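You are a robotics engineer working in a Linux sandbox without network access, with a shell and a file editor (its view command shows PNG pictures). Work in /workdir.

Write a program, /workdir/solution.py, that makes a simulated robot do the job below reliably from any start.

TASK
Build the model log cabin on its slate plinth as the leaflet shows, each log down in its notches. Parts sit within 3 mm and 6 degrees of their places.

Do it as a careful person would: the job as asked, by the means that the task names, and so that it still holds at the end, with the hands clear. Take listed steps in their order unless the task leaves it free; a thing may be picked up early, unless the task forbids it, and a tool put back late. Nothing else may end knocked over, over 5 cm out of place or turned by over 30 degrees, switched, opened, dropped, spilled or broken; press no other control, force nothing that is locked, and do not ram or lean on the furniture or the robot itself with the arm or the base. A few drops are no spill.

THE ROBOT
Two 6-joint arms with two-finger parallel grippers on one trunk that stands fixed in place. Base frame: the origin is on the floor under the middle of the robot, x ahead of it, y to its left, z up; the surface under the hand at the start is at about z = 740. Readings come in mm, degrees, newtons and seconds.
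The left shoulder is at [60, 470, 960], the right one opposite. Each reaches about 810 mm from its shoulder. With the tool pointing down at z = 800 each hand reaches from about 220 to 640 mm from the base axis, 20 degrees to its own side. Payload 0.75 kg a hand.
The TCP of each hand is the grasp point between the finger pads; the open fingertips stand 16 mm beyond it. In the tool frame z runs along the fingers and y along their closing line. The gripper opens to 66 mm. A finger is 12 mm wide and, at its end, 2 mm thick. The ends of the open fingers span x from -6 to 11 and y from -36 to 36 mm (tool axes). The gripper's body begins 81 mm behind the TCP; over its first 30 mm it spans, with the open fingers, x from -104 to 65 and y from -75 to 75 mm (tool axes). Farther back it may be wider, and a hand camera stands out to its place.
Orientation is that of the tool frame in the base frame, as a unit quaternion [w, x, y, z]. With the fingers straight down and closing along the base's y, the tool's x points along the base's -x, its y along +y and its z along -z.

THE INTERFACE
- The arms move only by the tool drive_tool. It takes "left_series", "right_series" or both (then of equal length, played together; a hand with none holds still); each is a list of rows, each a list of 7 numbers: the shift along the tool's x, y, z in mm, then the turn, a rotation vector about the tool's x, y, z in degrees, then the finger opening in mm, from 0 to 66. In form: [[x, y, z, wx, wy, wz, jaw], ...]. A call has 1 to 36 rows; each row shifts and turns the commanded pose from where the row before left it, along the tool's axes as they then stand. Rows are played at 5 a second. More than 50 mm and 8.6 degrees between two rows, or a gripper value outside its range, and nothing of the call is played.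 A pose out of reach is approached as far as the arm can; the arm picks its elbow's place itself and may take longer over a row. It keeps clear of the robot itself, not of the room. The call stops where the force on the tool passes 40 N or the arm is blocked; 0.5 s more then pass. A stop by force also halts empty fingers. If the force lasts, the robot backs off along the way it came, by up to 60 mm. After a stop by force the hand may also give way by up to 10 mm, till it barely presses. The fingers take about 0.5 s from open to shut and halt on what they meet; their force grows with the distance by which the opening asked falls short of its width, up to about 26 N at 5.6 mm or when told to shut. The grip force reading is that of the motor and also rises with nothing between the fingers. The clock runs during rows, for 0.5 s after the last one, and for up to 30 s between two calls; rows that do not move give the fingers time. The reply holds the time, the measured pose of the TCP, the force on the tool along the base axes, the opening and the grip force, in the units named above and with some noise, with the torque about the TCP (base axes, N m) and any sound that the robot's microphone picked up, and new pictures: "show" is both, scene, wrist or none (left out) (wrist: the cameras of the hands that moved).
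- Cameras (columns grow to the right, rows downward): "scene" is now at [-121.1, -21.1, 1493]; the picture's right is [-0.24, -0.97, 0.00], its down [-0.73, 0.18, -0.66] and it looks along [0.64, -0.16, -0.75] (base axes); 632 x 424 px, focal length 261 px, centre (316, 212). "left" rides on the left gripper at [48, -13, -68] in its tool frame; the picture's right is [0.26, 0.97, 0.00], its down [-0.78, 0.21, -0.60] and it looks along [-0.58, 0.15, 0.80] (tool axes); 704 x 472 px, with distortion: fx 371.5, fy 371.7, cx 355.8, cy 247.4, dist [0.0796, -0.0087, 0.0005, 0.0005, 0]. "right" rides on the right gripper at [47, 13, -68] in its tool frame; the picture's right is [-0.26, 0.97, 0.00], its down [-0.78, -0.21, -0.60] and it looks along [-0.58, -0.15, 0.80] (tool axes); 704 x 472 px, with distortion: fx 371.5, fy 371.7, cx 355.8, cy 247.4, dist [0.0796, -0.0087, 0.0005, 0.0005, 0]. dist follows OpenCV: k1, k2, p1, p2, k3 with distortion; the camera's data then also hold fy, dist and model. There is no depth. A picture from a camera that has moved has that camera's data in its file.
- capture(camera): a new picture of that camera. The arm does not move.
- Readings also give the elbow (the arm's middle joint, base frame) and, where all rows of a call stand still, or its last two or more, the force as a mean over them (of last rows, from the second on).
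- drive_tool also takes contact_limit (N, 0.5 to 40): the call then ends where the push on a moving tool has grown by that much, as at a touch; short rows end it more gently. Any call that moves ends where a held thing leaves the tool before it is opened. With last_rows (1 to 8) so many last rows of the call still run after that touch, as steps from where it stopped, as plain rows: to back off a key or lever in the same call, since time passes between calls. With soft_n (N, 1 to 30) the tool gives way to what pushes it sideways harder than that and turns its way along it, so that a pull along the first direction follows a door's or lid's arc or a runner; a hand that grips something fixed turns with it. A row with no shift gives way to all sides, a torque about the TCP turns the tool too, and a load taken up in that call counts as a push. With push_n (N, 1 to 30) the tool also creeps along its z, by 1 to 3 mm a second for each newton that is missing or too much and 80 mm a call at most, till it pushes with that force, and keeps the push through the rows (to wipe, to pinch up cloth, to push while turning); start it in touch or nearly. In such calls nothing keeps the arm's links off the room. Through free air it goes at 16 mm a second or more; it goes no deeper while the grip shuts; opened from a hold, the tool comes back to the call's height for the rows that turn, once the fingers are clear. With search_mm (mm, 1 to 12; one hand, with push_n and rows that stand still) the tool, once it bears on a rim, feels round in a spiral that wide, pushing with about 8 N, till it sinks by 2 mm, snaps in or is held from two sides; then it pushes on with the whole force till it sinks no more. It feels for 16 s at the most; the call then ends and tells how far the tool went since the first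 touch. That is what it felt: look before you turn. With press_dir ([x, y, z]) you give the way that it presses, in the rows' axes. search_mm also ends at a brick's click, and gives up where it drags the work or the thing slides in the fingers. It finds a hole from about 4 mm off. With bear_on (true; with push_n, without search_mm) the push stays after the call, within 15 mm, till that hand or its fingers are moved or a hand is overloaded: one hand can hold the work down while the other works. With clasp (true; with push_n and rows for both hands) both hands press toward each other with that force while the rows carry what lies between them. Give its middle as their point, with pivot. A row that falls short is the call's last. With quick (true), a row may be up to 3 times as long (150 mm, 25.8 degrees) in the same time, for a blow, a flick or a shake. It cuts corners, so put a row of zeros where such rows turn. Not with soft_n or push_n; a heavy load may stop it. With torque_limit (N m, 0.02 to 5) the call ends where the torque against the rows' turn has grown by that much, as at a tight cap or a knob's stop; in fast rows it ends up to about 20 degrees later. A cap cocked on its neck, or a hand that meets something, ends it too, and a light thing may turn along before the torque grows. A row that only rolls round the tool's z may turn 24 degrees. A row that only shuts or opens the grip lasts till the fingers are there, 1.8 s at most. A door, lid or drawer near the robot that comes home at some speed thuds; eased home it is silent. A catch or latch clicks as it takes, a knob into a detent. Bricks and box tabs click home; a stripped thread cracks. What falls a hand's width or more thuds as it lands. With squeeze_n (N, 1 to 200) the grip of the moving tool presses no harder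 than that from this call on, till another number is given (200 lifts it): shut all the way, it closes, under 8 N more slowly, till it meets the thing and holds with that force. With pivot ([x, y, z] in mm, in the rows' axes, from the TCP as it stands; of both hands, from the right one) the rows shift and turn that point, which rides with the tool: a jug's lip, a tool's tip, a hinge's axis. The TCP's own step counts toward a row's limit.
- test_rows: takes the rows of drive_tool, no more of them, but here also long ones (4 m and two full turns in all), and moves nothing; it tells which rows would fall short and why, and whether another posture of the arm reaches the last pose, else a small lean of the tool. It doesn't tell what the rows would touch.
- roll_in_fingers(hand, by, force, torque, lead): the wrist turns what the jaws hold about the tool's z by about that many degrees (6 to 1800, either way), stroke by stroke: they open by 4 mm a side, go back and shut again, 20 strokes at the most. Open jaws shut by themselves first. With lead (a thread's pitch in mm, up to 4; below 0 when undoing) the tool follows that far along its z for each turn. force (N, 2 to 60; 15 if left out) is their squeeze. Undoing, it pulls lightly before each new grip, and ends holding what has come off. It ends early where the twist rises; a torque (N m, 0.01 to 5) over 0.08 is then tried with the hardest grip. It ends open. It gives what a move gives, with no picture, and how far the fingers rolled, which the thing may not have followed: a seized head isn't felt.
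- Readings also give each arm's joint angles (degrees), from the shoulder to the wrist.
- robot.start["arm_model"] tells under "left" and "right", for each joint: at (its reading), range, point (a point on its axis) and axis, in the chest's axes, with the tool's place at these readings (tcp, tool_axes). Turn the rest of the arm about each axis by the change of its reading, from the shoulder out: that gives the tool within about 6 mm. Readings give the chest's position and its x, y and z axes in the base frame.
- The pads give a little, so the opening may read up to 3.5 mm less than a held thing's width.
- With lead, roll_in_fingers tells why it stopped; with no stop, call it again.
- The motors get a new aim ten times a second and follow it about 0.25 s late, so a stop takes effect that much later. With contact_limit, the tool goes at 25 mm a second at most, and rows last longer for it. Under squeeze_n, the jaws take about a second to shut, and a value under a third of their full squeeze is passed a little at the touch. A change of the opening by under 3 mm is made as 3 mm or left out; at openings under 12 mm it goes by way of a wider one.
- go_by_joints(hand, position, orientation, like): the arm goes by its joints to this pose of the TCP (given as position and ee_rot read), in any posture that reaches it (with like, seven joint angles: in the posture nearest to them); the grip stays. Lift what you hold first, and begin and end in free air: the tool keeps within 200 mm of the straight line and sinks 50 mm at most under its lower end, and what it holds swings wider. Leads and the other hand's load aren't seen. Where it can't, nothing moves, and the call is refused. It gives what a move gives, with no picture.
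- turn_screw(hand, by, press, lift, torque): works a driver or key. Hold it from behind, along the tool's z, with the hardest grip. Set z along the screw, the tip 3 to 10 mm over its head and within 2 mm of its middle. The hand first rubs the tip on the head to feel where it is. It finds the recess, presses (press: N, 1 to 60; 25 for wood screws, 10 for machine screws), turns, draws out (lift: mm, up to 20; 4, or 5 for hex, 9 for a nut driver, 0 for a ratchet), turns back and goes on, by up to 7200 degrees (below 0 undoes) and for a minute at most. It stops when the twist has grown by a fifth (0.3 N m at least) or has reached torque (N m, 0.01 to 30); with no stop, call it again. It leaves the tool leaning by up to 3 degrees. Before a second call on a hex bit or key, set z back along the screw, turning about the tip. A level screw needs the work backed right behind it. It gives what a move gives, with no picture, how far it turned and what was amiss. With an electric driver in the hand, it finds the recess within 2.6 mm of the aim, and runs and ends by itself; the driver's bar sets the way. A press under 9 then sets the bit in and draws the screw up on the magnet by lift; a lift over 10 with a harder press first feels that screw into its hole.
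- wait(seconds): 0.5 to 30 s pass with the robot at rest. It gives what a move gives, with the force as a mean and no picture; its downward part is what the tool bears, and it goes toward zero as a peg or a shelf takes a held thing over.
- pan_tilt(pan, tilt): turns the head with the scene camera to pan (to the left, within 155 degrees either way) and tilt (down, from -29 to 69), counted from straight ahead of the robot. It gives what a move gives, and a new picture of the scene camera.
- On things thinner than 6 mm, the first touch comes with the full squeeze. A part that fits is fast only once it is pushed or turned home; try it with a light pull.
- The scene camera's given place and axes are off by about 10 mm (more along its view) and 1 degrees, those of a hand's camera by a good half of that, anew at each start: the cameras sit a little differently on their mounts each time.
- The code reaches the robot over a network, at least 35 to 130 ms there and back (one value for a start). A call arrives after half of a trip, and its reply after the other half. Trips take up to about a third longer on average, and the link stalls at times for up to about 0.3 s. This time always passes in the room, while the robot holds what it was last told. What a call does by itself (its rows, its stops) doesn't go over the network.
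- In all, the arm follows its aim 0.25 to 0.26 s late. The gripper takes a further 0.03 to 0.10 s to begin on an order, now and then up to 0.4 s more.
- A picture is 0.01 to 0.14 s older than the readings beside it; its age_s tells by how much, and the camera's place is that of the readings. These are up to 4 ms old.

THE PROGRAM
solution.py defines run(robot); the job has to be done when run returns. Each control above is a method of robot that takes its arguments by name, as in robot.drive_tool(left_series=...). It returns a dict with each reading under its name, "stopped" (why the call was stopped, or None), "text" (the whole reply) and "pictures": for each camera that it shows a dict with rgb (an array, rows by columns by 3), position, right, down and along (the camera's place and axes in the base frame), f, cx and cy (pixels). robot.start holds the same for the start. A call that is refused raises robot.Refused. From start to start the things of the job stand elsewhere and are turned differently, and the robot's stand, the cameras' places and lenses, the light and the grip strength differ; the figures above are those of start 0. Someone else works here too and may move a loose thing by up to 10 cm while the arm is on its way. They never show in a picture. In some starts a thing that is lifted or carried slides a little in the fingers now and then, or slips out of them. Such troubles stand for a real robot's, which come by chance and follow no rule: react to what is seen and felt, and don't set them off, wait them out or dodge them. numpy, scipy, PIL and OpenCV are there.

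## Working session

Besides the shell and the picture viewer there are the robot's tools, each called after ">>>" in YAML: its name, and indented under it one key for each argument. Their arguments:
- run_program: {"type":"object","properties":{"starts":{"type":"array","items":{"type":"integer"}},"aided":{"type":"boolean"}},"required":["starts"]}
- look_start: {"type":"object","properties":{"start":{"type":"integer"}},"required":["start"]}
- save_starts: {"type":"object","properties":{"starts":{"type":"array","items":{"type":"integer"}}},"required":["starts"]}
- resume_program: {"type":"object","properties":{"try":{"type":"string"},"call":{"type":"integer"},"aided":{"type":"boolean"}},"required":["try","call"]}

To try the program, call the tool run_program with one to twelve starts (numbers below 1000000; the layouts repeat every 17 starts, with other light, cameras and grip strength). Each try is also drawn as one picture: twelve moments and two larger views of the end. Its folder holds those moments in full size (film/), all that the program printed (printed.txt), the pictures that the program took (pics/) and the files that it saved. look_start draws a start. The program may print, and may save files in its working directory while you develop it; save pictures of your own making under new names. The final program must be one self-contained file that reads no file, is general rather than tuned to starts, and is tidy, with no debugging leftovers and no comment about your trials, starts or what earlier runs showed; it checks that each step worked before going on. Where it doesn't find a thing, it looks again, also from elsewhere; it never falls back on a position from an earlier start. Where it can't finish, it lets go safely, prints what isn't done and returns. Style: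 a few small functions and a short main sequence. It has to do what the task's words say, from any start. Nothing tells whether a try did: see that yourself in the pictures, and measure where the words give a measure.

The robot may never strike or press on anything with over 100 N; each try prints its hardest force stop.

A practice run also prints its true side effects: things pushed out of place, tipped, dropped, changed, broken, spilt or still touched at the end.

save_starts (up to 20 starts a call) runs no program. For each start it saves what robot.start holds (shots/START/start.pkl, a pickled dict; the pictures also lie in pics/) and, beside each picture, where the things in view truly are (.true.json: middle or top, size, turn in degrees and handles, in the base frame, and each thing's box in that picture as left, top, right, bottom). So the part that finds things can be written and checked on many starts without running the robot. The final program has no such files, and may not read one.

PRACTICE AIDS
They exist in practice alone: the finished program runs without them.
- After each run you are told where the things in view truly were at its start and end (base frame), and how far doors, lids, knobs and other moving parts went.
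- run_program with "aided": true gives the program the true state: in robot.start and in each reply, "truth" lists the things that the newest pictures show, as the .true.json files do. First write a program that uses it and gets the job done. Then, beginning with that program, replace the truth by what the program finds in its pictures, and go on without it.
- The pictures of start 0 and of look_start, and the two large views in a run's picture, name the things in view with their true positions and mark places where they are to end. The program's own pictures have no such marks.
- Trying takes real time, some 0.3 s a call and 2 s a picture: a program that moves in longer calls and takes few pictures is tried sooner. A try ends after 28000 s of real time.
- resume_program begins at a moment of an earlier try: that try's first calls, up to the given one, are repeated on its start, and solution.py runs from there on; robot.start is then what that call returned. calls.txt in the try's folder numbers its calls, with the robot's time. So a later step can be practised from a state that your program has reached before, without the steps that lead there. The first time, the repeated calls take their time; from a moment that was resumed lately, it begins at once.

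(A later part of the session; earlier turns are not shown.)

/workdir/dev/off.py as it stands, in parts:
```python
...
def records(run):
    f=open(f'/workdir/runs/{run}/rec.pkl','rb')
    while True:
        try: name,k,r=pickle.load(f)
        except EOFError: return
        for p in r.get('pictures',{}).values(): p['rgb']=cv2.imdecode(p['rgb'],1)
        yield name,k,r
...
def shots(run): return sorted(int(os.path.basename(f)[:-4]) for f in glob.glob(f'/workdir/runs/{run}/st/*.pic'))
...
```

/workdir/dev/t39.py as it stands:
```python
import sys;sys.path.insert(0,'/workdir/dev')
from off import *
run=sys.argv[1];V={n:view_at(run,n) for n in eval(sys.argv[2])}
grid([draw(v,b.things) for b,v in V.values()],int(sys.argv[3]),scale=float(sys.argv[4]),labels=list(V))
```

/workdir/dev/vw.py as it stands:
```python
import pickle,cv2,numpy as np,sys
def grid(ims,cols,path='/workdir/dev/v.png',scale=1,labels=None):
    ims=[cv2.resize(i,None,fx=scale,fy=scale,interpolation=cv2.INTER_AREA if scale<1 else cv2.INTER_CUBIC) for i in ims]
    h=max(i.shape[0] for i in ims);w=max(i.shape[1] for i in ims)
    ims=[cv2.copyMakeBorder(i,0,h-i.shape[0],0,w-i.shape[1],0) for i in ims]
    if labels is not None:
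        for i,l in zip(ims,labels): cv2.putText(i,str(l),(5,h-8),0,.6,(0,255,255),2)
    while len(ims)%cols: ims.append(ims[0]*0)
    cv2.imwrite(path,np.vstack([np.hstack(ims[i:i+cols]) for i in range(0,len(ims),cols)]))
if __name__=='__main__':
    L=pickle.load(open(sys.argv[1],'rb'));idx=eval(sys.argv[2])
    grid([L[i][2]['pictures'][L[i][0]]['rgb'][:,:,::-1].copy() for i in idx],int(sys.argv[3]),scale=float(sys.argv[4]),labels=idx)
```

```bash
cd /workdir/dev && export OMP_NUM_THREADS=1 OPENBLAS_NUM_THREADS=1 && python t39.py 033_start40 "[1574,1836,1838,1840]" 2 1.2; cd ../runs; grep -H "INSPECT 12" 03[23]*/out.txt | cut -c1-125; grep -v "^    " 033_start39/out.txt | awk '/STEP 15/{f=1} /STEP 16/{f=0} f' | grep -v "explain\|sides\|route\|cabin\|hold\|watch" | cut -c1-200
```

```text
032_start136/out.txt:INSPECT 12 door 0.67 0.74 [-0.56 -0.5   0.14 -0.32  0.01  0.14] off 0.7 rise 0.2 call 1091
032_start136/out.txt:INSPECT 12 door 0.58 0.76 [-0.55 -0.39  0.72  0.21  0.07 -0.41] off 1.0 rise 0.8 call 1559
032_start143/out.txt:INSPECT 12 door 0.73 0.79 [-0.12 -0.19 -0.07 -0.2   0.01 -0.09] off 0.2 rise -0.1 call 1088
032_start143/out.txt:INSPECT 12 door 0.72 0.79 [-0.   -0.14  0.22 -0.2  -0.12  0.29] off 0.2 rise 0.3 call 1557
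032_start145/out.txt:INSPECT 12 door 0.65 0.76 [ 0.19 -0.02 -0.17 -0.5  -0.21  0.13] off 0.3 rise -0.1 call 1033
032_start145/out.txt:INSPECT 12 door 0.68 0.78 [ 0.6   0.18 -0.4   0.04 -0.49 -0.43] off 0.6 rise -0.3 call 1527
032_start156/out.txt:INSPECT 12 door 0.72 0.78 [ 0.06 -0.4  -0.05 -0.42 -0.04 -0.14] off 0.2 rise -0.0 call 1093
032_start156/out.txt:INSPECT 12 door 0.63 0.79 [-0.02 -0.02  0.13  0.22  0.05  0.02] off 0.2 rise 0.2 call 1570
032_start23/out.txt:INSPECT 12 door 0.71 0.79 [-0.47 -0.8  -0.1  -0.21  0.11 -0.42] off 0.8 rise -0.1 call 1542
032_start23/out.txt:INSPECT 12 door 0.68 0.79 [-0.54  1.58 -0.03  1.82  0.02  0.2 ] off 0.9 rise 0.1 call 2097
032_start23/out.txt:INSPECT 12 door 0.67 0.71 [-0.34 -0.15 -0.05  0.11 -0.29 -0.69] off 0.5 rise 0.0 call 2261
032_start23/out.txt:INSPECT 12 door 0.69 0.75 [-0.64 -0.71 -0.02 -0.5  -0.08 -0.44] off 0.8 rise 0.0 call 2512
032_start23/out.txt:INSPECT 12 door 0.70 0.75 [-0.61 -0.76 -0.18 -0.5  -0.06 -0.3 ] off 0.8 rise -0.1 call 2763
032_start27/out.txt:INSPECT 12 door 0.70 0.75 [ 0.32 -1.11 -0.04 -0.6  -0.07 -0.37] off 0.9 rise 0.0 call 1116
032_start27/out.txt:INSPECT 12 door 0.64 0.77 [ 0.37 -1.06  0.09 -0.04  0.08  0.33] off 1.1 rise 0.1 call 1426
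032_start27/out.txt:INSPECT 12 door 0.63 0.77 [ 0.31 -1.07  0.16  0.14  0.08  0.4 ] off 1.2 rise 0.2 call 1700
032_start29/out.txt:INSPECT 12 door 0.72 0.73 [ 0.28 -0.75 -0.11 -0.4  -0.06 -0.17] off 0.6 rise -0.1 call 1034
032_start29/out.txt:INSPECT 12 door 0.62 0.73 [ 0.27 -0.58  0.07  0.09 -0.05  0.68] off 0.7 rise 0.1 call 1522
032_start32/out.txt:INSPECT 12 door 0.74 0.79 [ 0.49 -1.24 -0.05 -0.69  0.13 -0.41] off 1.1 rise 0.0 call 1032
032_start32/out.txt:INSPECT 12 door 0.69 0.77 [ 0.49 -0.9   0.16  0.26  0.1   0.52] off 1.2 rise 0.2 call 1559
032_start32/out.txt:INSPECT 12 door 0.57 0.76 [ 0.65 -0.93  0.    0.61 -0.63  0.14] off 1.3 rise 0.2 call 1725
032_start32/out.txt:INSPECT 12 door 0.70 0.75 [ 0.31 -1.48  0.36  0.03  0.07 -0.28] off 1.6 rise 0.4 call 1961
032_start33/out.txt:INSPECT 12 door 0.68 0.75 [ 0.42 -0.63 -0.   -0.59 -0.04 -1.07] off 0.5 rise 0.0 call 1129
032_start33/out.txt:INSPECT 12 door 0.59 0.74 [ 0.33 -0.49  0.12  0.09  0.06 -0.78] off 0.7 rise 0.1 call 1604
033_start35/out.txt:INSPECT 12 door 0.72 0.78 [ 0.22  0.01  0.02 -0.24  0.02 -0.4 ] off 0.3 rise 0.0 call 1114
033_start35/out.txt:INSPECT 12 door 0.69 0.79 [ 0.21  0.02  0.38  0.12  0.25 -0.32] off 0.5 rise 0.5 call 1566
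033_start36/out.txt:INSPECT 12 door 0.71 0.78 [ 0.4   0.12 -0.21 -0.27 -0.09 -0.15] off 0.5 rise -0.2 call 945
033_start36/out.txt:INSPECT 12 door 0.63 0.79 [ 0.08  0.11 -0.3  -0.12  0.07  0.3 ] off 0.4 rise -0.3 call 1452
033_start38/out.txt:INSPECT 12 door 0.72 0.78 [ 0.14 -1.28 -0.09 -0.57  0.08 -0.17] off 1.0 rise -0.0 call 1127
033_start38/out.txt:INSPECT 12 door 0.64 0.79 [-0.09 -0.75  0.23  0.66  0.25 -0.21] off 1.1 rise 0.3 call 1602
033_start39/out.txt:INSPECT 12 door 0.72 0.79 [ 0.07 -0.27  0.   -0.07 -0.1   0.11] off 0.2 rise 0.0 call 1004
033_start39/out.txt:INSPECT 12 door 0.71 0.78 [-0.1  -0.58  0.03 -0.11 -0.11 -0.1 ] off 0.5 rise 0.1 call 1249
033_start39/out.txt:INSPECT 12 door 0.76 0.81 [ 0.05 -0.15  0.44  0.66 -0.03  0.83] off 0.7 rise 0.5 call 1961
033_start40/out.txt:INSPECT 12 door 0.66 0.77 [-0.62 -0.4  -0.22 -0.63  0.23 -0.18] off 0.6 rise -0.1 call 1176
033_start40/out.txt:INSPECT 12 door 0.71 0.78 [ 0.21  0.21 -0.69 -0.11 -0.55 -1.07] off 0.7 rise -0.5 call 1675
033_start40/out.txt:INSPECT 12 door 0.20 0.79 [-0.58  0.08 -0.59 -0.31 -1.21 -0.34] off 1.3 rise -0.2 call 1840
033_start45/out.txt:INSPECT 12 door 0.66 0.79 [-0.15 -0.29 -0.18 -0.76 -0.16 -0.08] off 0.3 rise -0.1 call 1081
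033_start45/out.txt:INSPECT 12 door 0.68 0.79 [-0.36 -0.24  0.7   0.22  0.3   0.12] off 0.8 rise 0.8 call 1549
033_start47/out.txt:INSPECT 12 door 0.73 0.76 [-0.15 -0.89 -0.09 -0.46 -0.08  0.15] off 0.7 rise -0.1 call 1164
033_start47/out.txt:INSPECT 12 door 0.70 0.78 [ 0.05 -1.44  0.41 -0.5  -0.16  0.57] off 1.3 rise 0.5 call 1638
033_start48/out.txt:INSPECT 12 door 0.69 0.75 [-0.22 -0.46  0.13 -0.49 -0.   -0.45] off 0.3 rise 0.2 call 1158
033_start48/out.txt:INSPECT 12 door 0.65 0.74 [-0.3  -0.3   0.09 -0.06  0.3  -0.4 ] off 0.3 rise 0.2 call 1645
033_start57/out.txt:INSPECT 12 door 0.70 0.78 [-0.32 -0.18 -0.18 -0.32 -0.   -0.06] off 0.4 rise -0.2 call 1094
033_start57/out.txt:INSPECT 12 door 0.69 0.79 [-0.89 -0.26  0.77  0.12  0.79 -0.15] off 1.0 rise 1.0 call 1587
033_start57/out.txt:INSPECT 12 door 0.77 0.80 [-0.22 -0.41  1.58  0.79  0.11  0.3 ] off 1.8 rise 1.7 call 1753
STEP 15 long log call 1135 time 1671.4 cpu 208 03:47:21
plan left long log [477.12  74.89 758.65] cost 12.6 grip 82 jaw 36 [-37.08  59.94  60.24 -14.15  51.04  59.82] [ 0.   -0.26 -0.97] cant 0
  seen 0.79 [-0.59  0.76 -0.    0.    0.    0.1 ] call 1139
  gap 18.9 19.7
  seating inf direct inf onward 8.0
pass cost 15.1 grip 15 [ -30.79   58.36   95.65 -106.33   91.38 -104.91] [59.65 44.62 70.62 22.49 34.38 40.25] [341.44  87.94 881.8 ]
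  gap 18.9 19.7
  seating 1.0 direct 1.0 onward 19.0
  aim: vs nominal [-1.25 -0.01  1.33 -0.04  0.24  0.1 ] seat [ 0.    0.    0.   -0.   -0.   -0.04] part [-0.63 -1.   52.16 -0.18 -0.46 -0.3 ] rise 52.8
  SUNK 1.5 caught 0 [-0.52  1.08  0.   -0.15 -0.35  0.04]
  aim: vs nominal [-1.92 -0.04  1.16  0.4   0.6   0.2 ] seat [-0.   -0.01  0.    0.    0.    0.  ] part [-0.53 -0.38  1.17 -0.14  0.07 -0.37] rise 1.3
  STRAIGHTENED [-0.02 -0.49  0.74 -0.2   0.06 -0.19]
INSPECT 15 long log 0.78 0.78 [-0.21 -2.55  0.58  0.46 -0.16 -0.51] off 2.6 rise 0.9 call 1223
  ALL 0.2 0.5 0.3 0.6 0.3 0.5 0.4 0.5 1.2 0.8 2.2 1.6 0.4 2.9 2.6 tilt [ 0.3  -0.11] z 740.1
TROUBLE a long log is out of place call 1223 
plinth 0.79 [ 0.37 -0.03 -0.07 -0.1  -0.3   0.14]
INSPECT 13 gable 0.75 0.80 [ 0.49 -3.67  0.55  0.17 -0.07 -0.33] off 3.8 rise 0.7 call 1243
INSPECT 14 gable 0.76 0.80 [ 0.3  -3.16  0.06  0.48 -0.1  -0.3 ] off 3.4 rise 0.6 call 1243
  ALL 0.2 0.5 0.3 0.7 0.4 0.5 0.3 0.6 1.5 1.0 2.8 2.4 0.2 tilt [ 0.01 -0.01] z 740.0
INSPECT 12 door 0.71 0.78 [-0.1  -0.58  0.03 -0.11 -0.11 -0.1 ] off 0.5 rise 0.1 call 1249
  ALL 0.2 0.5 0.3 0.6 0.3 0.4 0.2 0.5 1.6 1.2 2.8 2.5 0.5 tilt [ 0.   -0.01] z 740.0
INSPECT 10 long log 0.79 0.78 [ 0.68 -2.79 -0.1  -1.06  0.13 -0.44] off 2.9 rise 0.3 call 1255
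INSPECT 11 long log 0.70 0.78 [-0.08 -2.24  0.31 -0.11 -0.21 -0.32] off 2.3 rise 0.6 call 1255
  ALL 0.2 0.3 0.5 0.6 0.3 0.5 0.2 0.5 1.7 1.1 2.9 2.3 0.4 tilt [0.01 0.  ] z 740.0
INSPECT 10 long log 0.78 0.77 [ 0.67 -2.88 -0.1  -1.26  0.14 -0.44] off 3.0 rise 0.3 call 1261
INSPECT 11 long log 0.74 0.77 [ 0.06 -2.3   0.5  -0.12 -0.38 -0.27] off 2.4 rise 1.1 call 1261
  ALL 0.3 0.4 0.5 0.7 0.4 0.5 0.2 0.6 1.8 1.3 2.4 0.4 tilt [0.03 0.01] z 739.9
survey gable 0.77 | long log 0.79 | gable 0.80 | long log 0.79 | leaflet 0.83 | roof 0.77 | chimney 0.80 | flagpole 0.73
STEP 10 long log call 1311 time 2010.2 cpu 234 03:52:37
plan right long log [ 378.4  -302.61  850.57] cost 0.9 grip 4 jaw 36 [ 25.38  24.91 101.57   3.36  55.08 -71.22] [-0.02  0.01 -1.  ] cant 0
  seen 0.79 [ 0.15 -0.82  0.   -0.    0.   -0.08] call 1315
  gap 18.9 19.7
plan right gable [ 373.02 -244.19  816.75] cost 0.9 grip 4 jaw 35 [33.2  30.55 96.14  2.23 54.74 26.84] [-0.01 -0.   -1.  ] cant 0
  seen 0.76 [ 2.22  0.17  0.    0.   -0.   -0.79] call 1361
  gap 17.9 19.3
plan right gable [ 383.64 -359.91  816.45] cost 0.9 grip 5 jaw 35 [ 16.53  24.62 105.72   2.22  51.18  10.35] [-0.01 -0.   -1.  ] cant 0
  seen 0.79 [ 0.62 -0.01  0.    0.   -0.   -0.91] call 1409
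  gap 17.9 19.3
plan right long log [ 337.18 -305.47  815.86] cost 1.1 grip 4 jaw 36 [ 28.64  23.61 112.47   2.12  45.01 -67.62] [-0. -0. -1.] cant 0
  seen 0.79 [ 1.89  0.85  0.    0.   -0.   -0.52] call 1455
  gap 18.9 19.7
  seating 0.0 direct 0.0 onward 19.0
  aim: vs nominal [ 0.3  -0.07 -0.83  0.3  -0.1   0.02] seat [ 0.87 -1.    0.    0.    0.    0.  ] part [ 0.88 -0.15 42.15 -0.42 -0.45  0.01] rise 42.9
  SUNK 0.1 caught 0 [-0.04 -0.23  0.   -0.25  0.06 -0.16]
  aim: vs nominal [-0.56 -0.05 -1.23  0.46  0.48  0.26] seat [ 0.84 -0.98  0.    0.    0.    0.  ] part [ 1.68 -1.14  0.53 -0.17  0.33 -0.15] rise 1.0
  STRAIGHTENED [ 0.2  -0.34  0.27  0.    0.81  0.09]
INSPECT 11 long log 0.76 0.79 [-0.69 -1.63  0.49  0.16 -0.11  0.11] off 1.8 rise 0.7 call 1519
INSPECT 10 long log 0.78 0.79 [ 0.1   0.16  0.49 -0.47 -0.13  0.12] off 0.5 rise 0.8 call 1519
  ALL 0.4 0.4 0.6 0.4 0.5 0.7 0.7 0.7 1.0 0.8 0.5 1.8 0.4 tilt [ 0.04 -0.  ] z 739.9
STEP 13 gable call 1520 time 2250.7 cpu 241 03:57:02
plan right gable [ 441.59 -469.67  746.08] cost 0.9 grip 5 jaw 35 [ -1.1   39.28  98.77   2.26  42.36 -25.62] [ 0.01 -0.   -1.  ] cant 0
  seen 0.47 [-8.18  5.77 -0.   -0.   -0.    0.55] call 1524
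plan right gable [ 433.41 -463.9   746.08] cost 0.9 grip 5 jaw 35 [ -0.26  38.25 100.81   2.24  41.35 -25.32] [ 0.01 -0.   -1.  ] cant 0
  seen 0.50 [-0.27 -1.08 -0.   -0.   -0.    0.55] call 1528
  gap 18.4 19.3
  seating 0.0 direct 0.0 onward 19.0
  aim: vs nominal [-3.92  0.06  1.08 -0.81  5.56  0.22] seat [-0.02 -0.21 -0.   -0.    0.   -0.05] part [ 0.02  0.21 39.79  5.4  -0.82 -0.14] rise 45.8
  SUNK 0.4 caught 0 [ 0.61  0.53  0.    0.11  0.33 -0.28]
  aim: vs nominal [-4.22  0.14  1.19 -1.02  5.44  0.33] seat [-0.02 -0.19  0.    0.    0.    0.  ] part [-0.17  0.17  0.23 -0.39 -0.14  0.25] rise 0.7
  STRAIGHTENED [-0.17  0.17  0.23 -0.39 -0.14  0.25]
INSPECT 13 gable 0.78 0.81 [ 0.12 -0.27  0.73  0.22 -0.15  0.03] off 0.8 rise 1.0 call 1585
  ALL 0.3 0.4 0.5 0.5 0.8 0.6 0.9 0.9 1.0 1.1 0.7 1.5 0.6 0.8 tilt [ 0.05 -0.02] z 739.9
STEP 14 gable call 1586 time 2334.9 cpu 246 03:58:29
plan right gable [300.04   4.31 749.3 ] cost 0.9 grip 5 jaw 35 [61.12 60.42 56.37  1.69 64.28 14.82] [ 0.  0. -1.] cant 0
  seen 0.72 [-0.6  -0.68 -0.   -0.   -0.   -0.2 ] call 1590
  gap 17.9 19.3
  seating 0.0 direct 0.0 onward 19.0
  aim: vs nominal [-0.98  0.1  -0.81 -0.21 -0.1  -0.15] seat [-0.06 -0.59  0.   -0.   -0.   -0.19] part [ 1.5   2.17 42.33  0.25 -0.3   0.18] rise 42.7
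  SUNK 0.4 caught 0 [-0.12  0.08  0.   -0.1  -0.31  0.08]
  aim: vs nominal [-1.09  0.11 -0.8  -0.34 -0.18 -0.04] seat [-0.06 -0.66  0.   -0.   -0.   -0.04] part [-0.38 -0.95  0.46  0.18 -0.22 -0.39] rise 0.7
  STRAIGHTENED [ 0.04  0.68 -0.07  0.41 -0.56  0.29]
INSPECT 13 gable 0.76 0.79 [0.61 0.64 0.61 0.21 0.02 0.27] off 1.0 rise 0.8 call 1660
INSPECT 14 gable 0.77 0.79 [-0.12  0.39  0.33  0.2  -0.12 -0.06] off 0.5 rise 0.6 call 1660
  ALL 0.2 0.5 0.5 0.5 0.8 0.8 0.8 0.8 0.9 0.7 0.6 0.7 0.3 1.0 0.5 tilt [ 0.08 -0.03] z 739.8
STEP 15 long log call 1661 time 2424.4 cpu 250 04:00:00
plan right long log [ 360.33 -541.9   756.14] cost 6.0 grip 5 jaw 27 [-14.3   32.57 115.18   2.4   33.22 -14.15] [-0. -0. -1.] cant 0
  seen 0.81 [ 1.58  1.17  0.    0.   -0.   -0.24] call 1665
  gap 18.9 19.7
  seating 0.0 direct 0.0 onward 19.0
  aim: vs nominal [ 0.27  0.07 -2.27 -0.16  0.25  0.26] seat [ 0.01  0.1  -0.    0.    0.    0.  ] part [-2.17  1.89 42.15  0.13  0.06 -0.31] rise 42.3
  SUNK 1.2 caught 0 [-0.55 -0.35  0.   -0.2   0.36 -0.01]
  aim: vs nominal [-0.32  0.07 -2.16 -0.33  0.9   0.46] seat [ 0.01  0.14 -0.    0.    0.    0.  ] part [ 0.68 -0.23  1.34 -0.23  0.48 -0.06] rise 2.1
  STRAIGHTENED [ 0.68 -0.35  1.06 -0.31  0.56  0.02]
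INSPECT 15 long log 0.80 0.78 [ 0.87 -0.37  0.61  0.26 -0.13  0.02] off 1.1 rise 0.8 call 1730
  ALL 0.2 0.4 0.4 0.6 0.9 0.7 0.8 0.8 0.9 0.8 0.8 0.7 0.2 1.1 0.6 1.1 tilt [ 0.1  -0.03] z 739.9
```

View /workdir/dev/v.png

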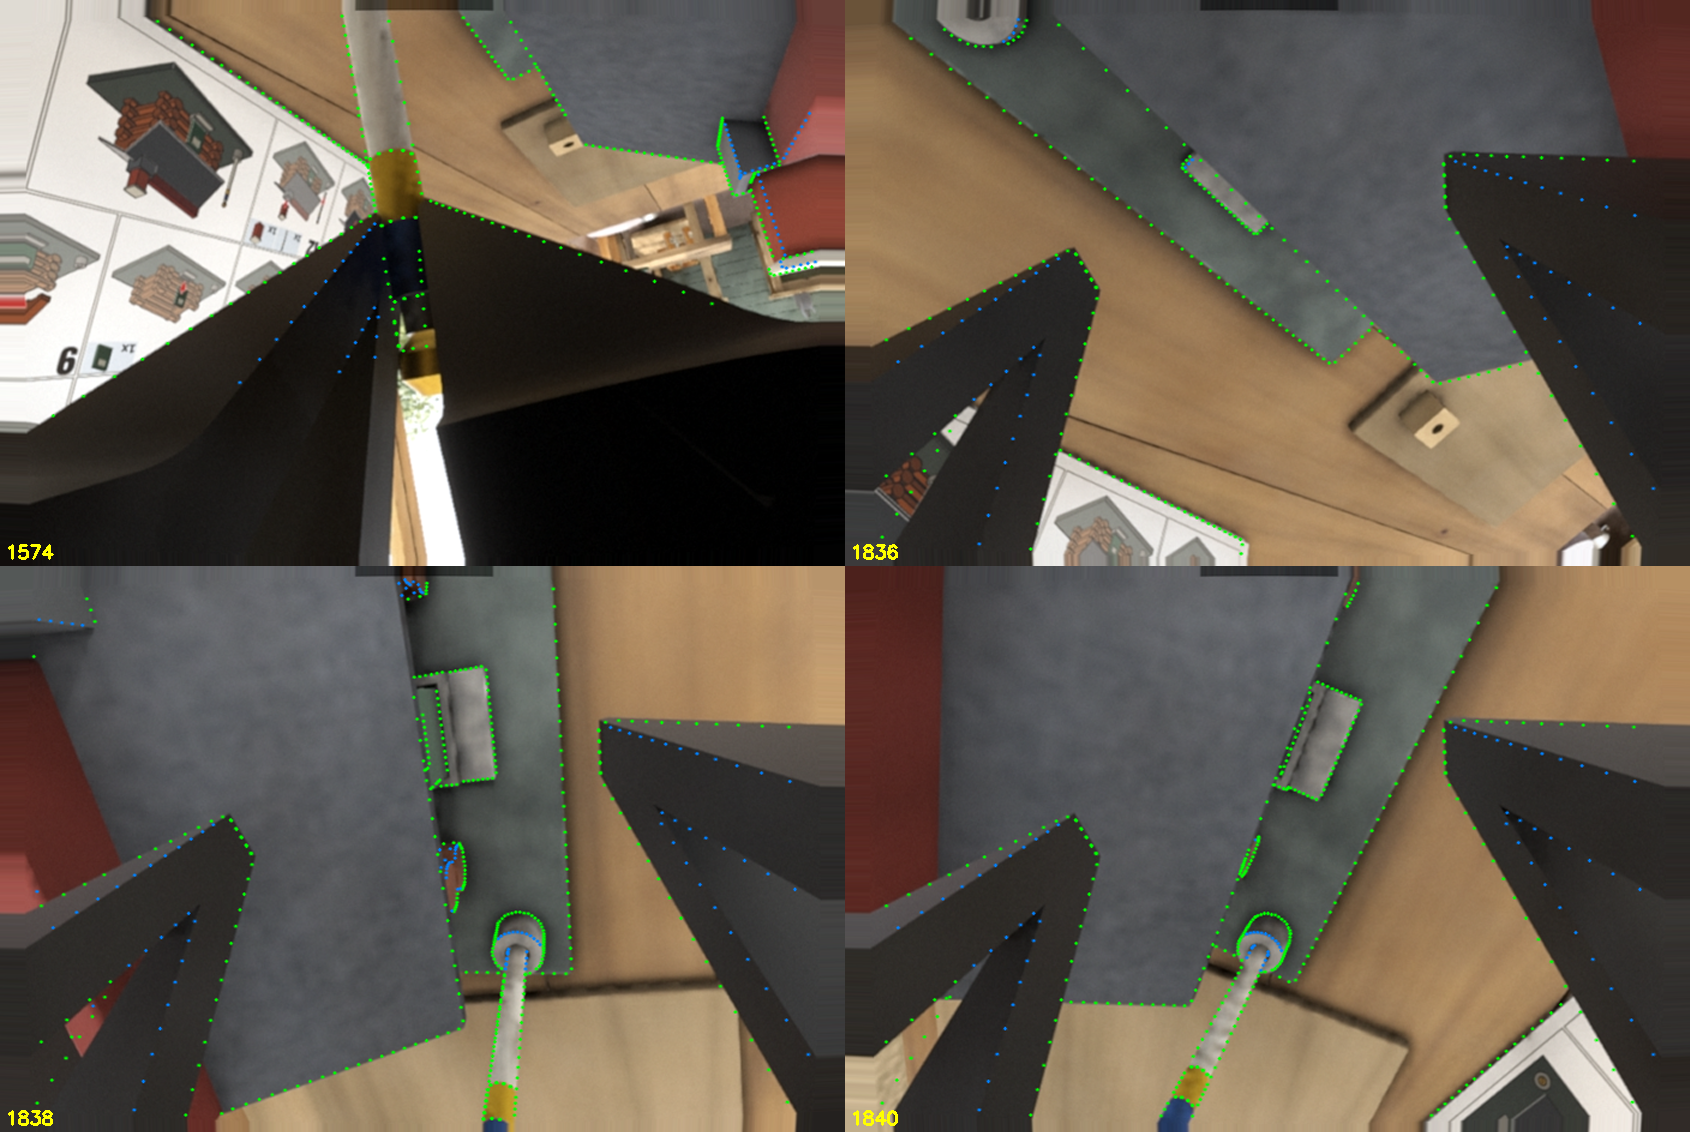

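```bash
cd /workdir/dev && export OMP_NUM_THREADS=1 OPENBLAS_NUM_THREADS=1 && python -c "
import sys;sys.path.insert(0,'/workdir/dev')
from off import *
print([n for n in shots('033_start39') if 1185<n<1245])
for i,(n,k,r) in enumerate(records('033_start39')):
    if 1130<i<1262 and n=='capture':
        print(i,k['camera'],[(x['name'][:6],x['centre']) for x in r['truth'] if ('gable' in x['name'] or 'long log'==x['name']) and x['centre'][2]>830])
"; python t39.py 033_start40 "[1573,1594]" 2 1.2; awk '/STEP 15 long log call 1135/{f=1} /INSPECT 15/{f=0} f' ../runs/033_start39/out.txt | tail -22 | cut -c1-150
```

```text
[1191, 1192, 1207, 1208, 1218, 1221, 1223, 1231, 1233, 1235, 1237, 1239, 1241, 1243]
1132 right [('gable', [378.0, -249.0, 840.0]), ('gable', [389.0, -364.0, 840.0])]
1134 right [('gable', [378.0, -249.0, 840.0]), ('gable', [389.0, -364.0, 840.0])]
1139 left [('gable', [378.0, -249.0, 840.0]), ('gable', [389.0, -364.0, 840.0])]
1166 left [('long l', [311.0, 72.0, 876.0]), ('gable', [378.0, -249.0, 840.0]), ('gable', [389.0, -364.0, 840.0])]
1167 right [('long l', [311.0, 72.0, 876.0]), ('gable', [378.0, -249.0, 840.0]), ('gable', [389.0, -364.0, 840.0])]
1191 left [('long l', [385.0, -307.0, 902.0]), ('gable', [378.0, -249.0, 840.0]), ('gable', [389.0, -364.0, 840.0])]
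1192 right [('long l', [385.0, -307.0, 902.0]), ('gable', [378.0, -249.0, 840.0]), ('gable', [389.0, -364.0, 840.0])]
1207 left [('long l', [384.0, -308.0, 852.0]), ('gable', [378.0, -249.0, 840.0]), ('gable', [389.0, -364.0, 840.0])]
1208 right [('long l', [384.0, -308.0, 852.0]), ('gable', [378.0, -249.0, 840.0]), ('gable', [389.0, -364.0, 840.0])]
1218 right [('long l', [386.0, -307.0, 851.0]), ('gable', [381.0, -248.0, 839.0]), ('gable', [392.0, -364.0, 839.0])]
1221 right [('long l', [386.0, -307.0, 851.0]), ('gable', [381.0, -248.0, 839.0]), ('gable', [392.0, -364.0, 839.0])]
1223 right [('long l', [386.0, -307.0, 851.0]), ('gable', [381.0, -248.0, 839.0]), ('gable', [392.0, -364.0, 839.0])]
1231 right [('long l', [386.0, -307.0, 851.0]), ('gable', [381.0, -248.0, 839.0]), ('gable', [392.0, -364.0, 839.0])]
1233 right [('long l', [386.0, -307.0, 851.0]), ('gable', [381.0, -248.0, 839.0]), ('gable', [392.0, -364.0, 839.0])]
1235 right [('long l', [386.0, -307.0, 851.0]), ('gable', [381.0, -248.0, 839.0]), ('gable', [392.0, -364.0, 839.0])]
1237 right [('long l', [386.0, -307.0, 851.0]), ('gable', [381.0, -248.0, 839.0]), ('gable', [392.0, -364.0, 839.0])]
1239 right [('long l', [386.0, -307.0, 851.0]), ('gable', [381.0, -248.0, 839.0]), ('gable', [392.0, -364.0, 839.0])]
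1241 right [('long l', [386.0, -307.0, 851.0]), ('gable', [381.0, -248.0, 839.0]), ('gable', [392.0, -364.0, 839.0])]
1243 right [('long l', [386.0, -307.0, 851.0]), ('gable', [381.0, -248.0, 839.0]), ('gable', [392.0, -364.0, 839.0])]
1245 right [('long l', [386.0, -307.0, 851.0]), ('gable', [381.0, -248.0, 839.0]), ('gable', [392.0, -364.0, 839.0])]
1247 right [('long l', [386.0, -307.0, 851.0]), ('gable', [381.0, -248.0, 839.0]), ('gable', [392.0, -364.0, 839.0])]
1249 right [('long l', [386.0, -307.0, 851.0]), ('gable', [381.0, -248.0, 839.0]), ('gable', [392.0, -364.0, 839.0])]
1251 right [('long l', [386.0, -307.0, 851.0]), ('gable', [381.0, -248.0, 839.0]), ('gable', [392.0, -364.0, 839.0])]
1253 right [('long l', [386.0, -307.0, 851.0]), ('gable', [381.0, -248.0, 839.0]), ('gable', [392.0, -364.0, 839.0])]
1255 right [('long l', [386.0, -307.0, 851.0]), ('gable', [381.0, -248.0, 839.0]), ('gable', [392.0, -364.0, 839.0])]
1257 right [('long l', [386.0, -307.0, 851.0]), ('gable', [381.0, -248.0, 839.0]), ('gable', [392.0, -364.0, 839.0])]
1259 right [('long l', [386.0, -307.0, 851.0]), ('gable', [381.0, -248.0, 839.0]), ('gable', [392.0, -364.0, 839.0])]
1261 right [('long l', [386.0, -307.0, 851.0]), ('gable', [381.0, -248.0, 839.0]), ('gable', [392.0, -364.0, 839.0])]
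    creep 3.3 -> 6.6 owed 0.0 [-0.19 -0.65  0.   -0.05 -0.46 -0.53]
    creep 3.0 -> 3.1 owed 0.0 [ 0.56 -0.48  0.   -0.36 -0.56 -0.22]
    creep 3.0 -> 1.5 owed 1.4 [ 0.55 -0.41  0.   -0.45 -0.32 -0.26]
    creep 1.5 -> -1.1 owed 0.0 [ 0.45 -0.42  0.   -0.28 -0.44 -0.45]
    sink 1.4 -> 9.1 owed 0.0 caught 0 [ 0.19 -0.22  0.   -0.27 -0.46 -0.45] [0. 0.] [0.4, 1.1, 2.9]
    sink 1.4 -> 8.2 owed 0.0 caught 0 [ 0.83  0.49  0.   -0.4  -0.55 -0.33] [0. 0.] [-0.1, 0.5, 1.5]
    sink 1.4 -> 6.0 owed 0.0 caught 0 [ 1.02  1.41  0.    0.03 -0.53 -0.15] [0. 0.] [0.6, 0.2, 1.5]
    sink 1.4 -> 4.6 owed 0.0 caught 0 [ 0.79  1.11  0.    0.02 -0.62 -0.33] [0. 0.] [-1.0, -0.8, 3.5]
    sink 1.4 -> 3.5 owed 0.0 caught 0 [-1.26  0.65  0.   -0.35 -0.03  0.05] [0. 0.] [-0.6, 0.9, 2.0]
    sink 1.4 -> 1.5 owed 0.0 caught 0 [-0.52  1.08  0.   -0.15 -0.35  0.04] [0. 0.] [-0.8, -1.3, 0.9]
  SUNK 1.5 caught 0 [-0.52  1.08  0.   -0.15 -0.35  0.04]
  cabin 0.78 [-0.82  0.17 -0.88 -0.02  0.01  0.04] [-0.93 -0.24  1.3   0.17 -0.28 -0.21]
  hold 0.74 0.74 [-0.66 -0.04 -0.18  0.44  0.36  0.1 ] call 1208
  aim: vs nominal [-1.92 -0.04  1.16  0.4   0.6   0.2 ] seat [-0.   -0.01  0.    0.    0.    0.  ] part [-0.53 -0.38  1.17 -0.14  0.07 -0.37] rise 1.3
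    creep 0.4 -> -0.1 owed 0.0 [-0.49 -0.03  0.    0.04  0.21  0.19]
    creep 0.0 -> -0.1 owed 0.0 [-0.49 -0.03  0.    0.04  0.21  0.19]
  STRAIGHTENED [-0.02 -0.49  0.74 -0.2   0.06 -0.19]
    slack [ 1. -1.  1.] [ 1.19  1.3   0.08 -4.18  2.08  5.58] [ 371.98 -299.28  874.18]
    slack [ 1. -0.  1.] [ 1.27  1.44  0.2  -4.58  2.04  5.82] [ 371.81 -299.47  874.71]
    slack [ 1. -0.  1.] [ 1.34  1.42  0.21 -4.17  1.81  5.2 ] [ 371.6  -299.85  874.59]
    creep 24.7 -> 15.2 owed 0.0 [-2.29  0.07 -2.25 -0.5   0.88 -0.07]
    creep 15.2 -> -0.5 owed 0.0 [-1.39 -0.15 -1.38 -0.27  0.01  0.14]
```

View /workdir/dev/v.png

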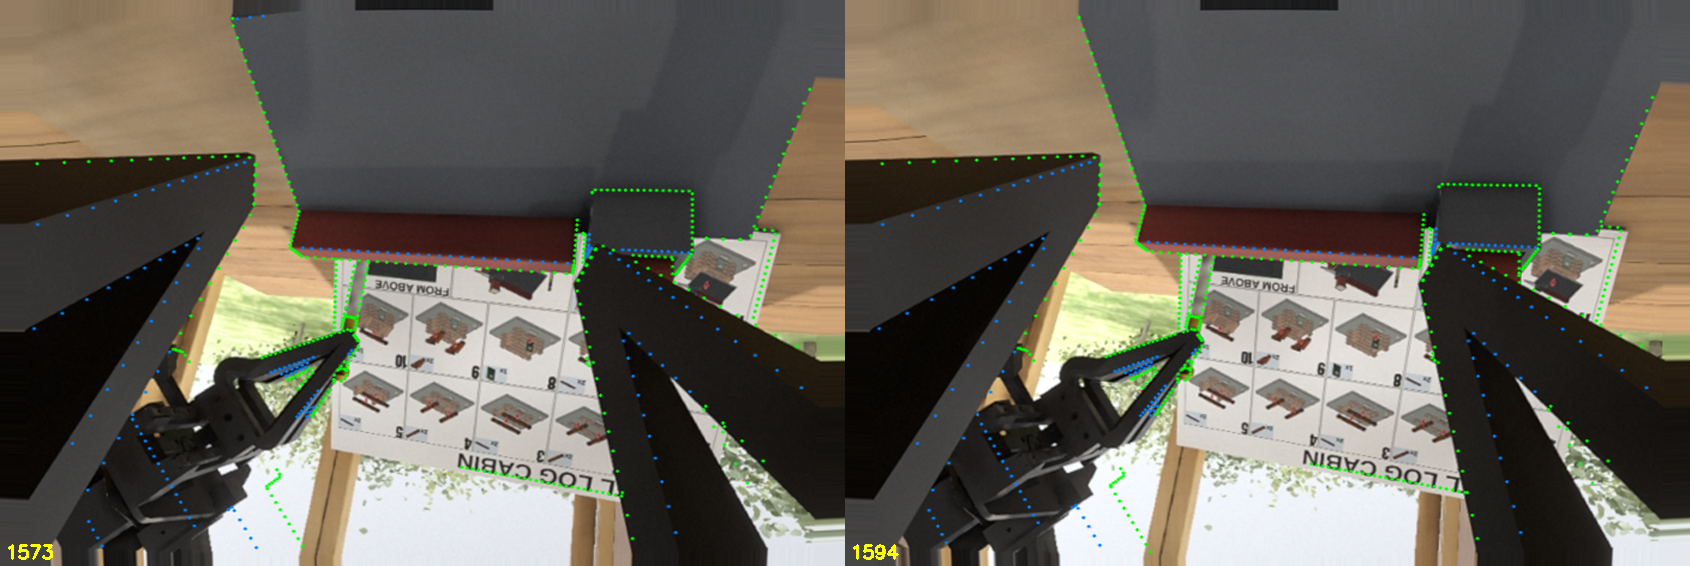

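```bash
cd /workdir; wc -l src/*.py
```

```text
    59 src/a_geometry.py
   211 src/b_parts.py
    16 src/build.py
   187 src/c_arm.py
   317 src/d_pictures.py
   134 src/e_bench.py
     5 src/ed.py
   238 src/f_finding.py
   102 src/g_planning.py
   222 src/h_skills.py
   151 src/i_main.py
    64 src/x_arm0.py
    34 src/x_exp4.py
    17 src/x_exp5.py
     9 src/x_exp6.py
    21 src/x_exp7.py
    33 src/x_exp8.py
     5 src/x_exp9.py
     9 src/x_fix16.py
     8 src/x_low.py
    10 src/x_near.py
    47 src/x_rec.py
     6 src/x_survey.py
  1905 total
```

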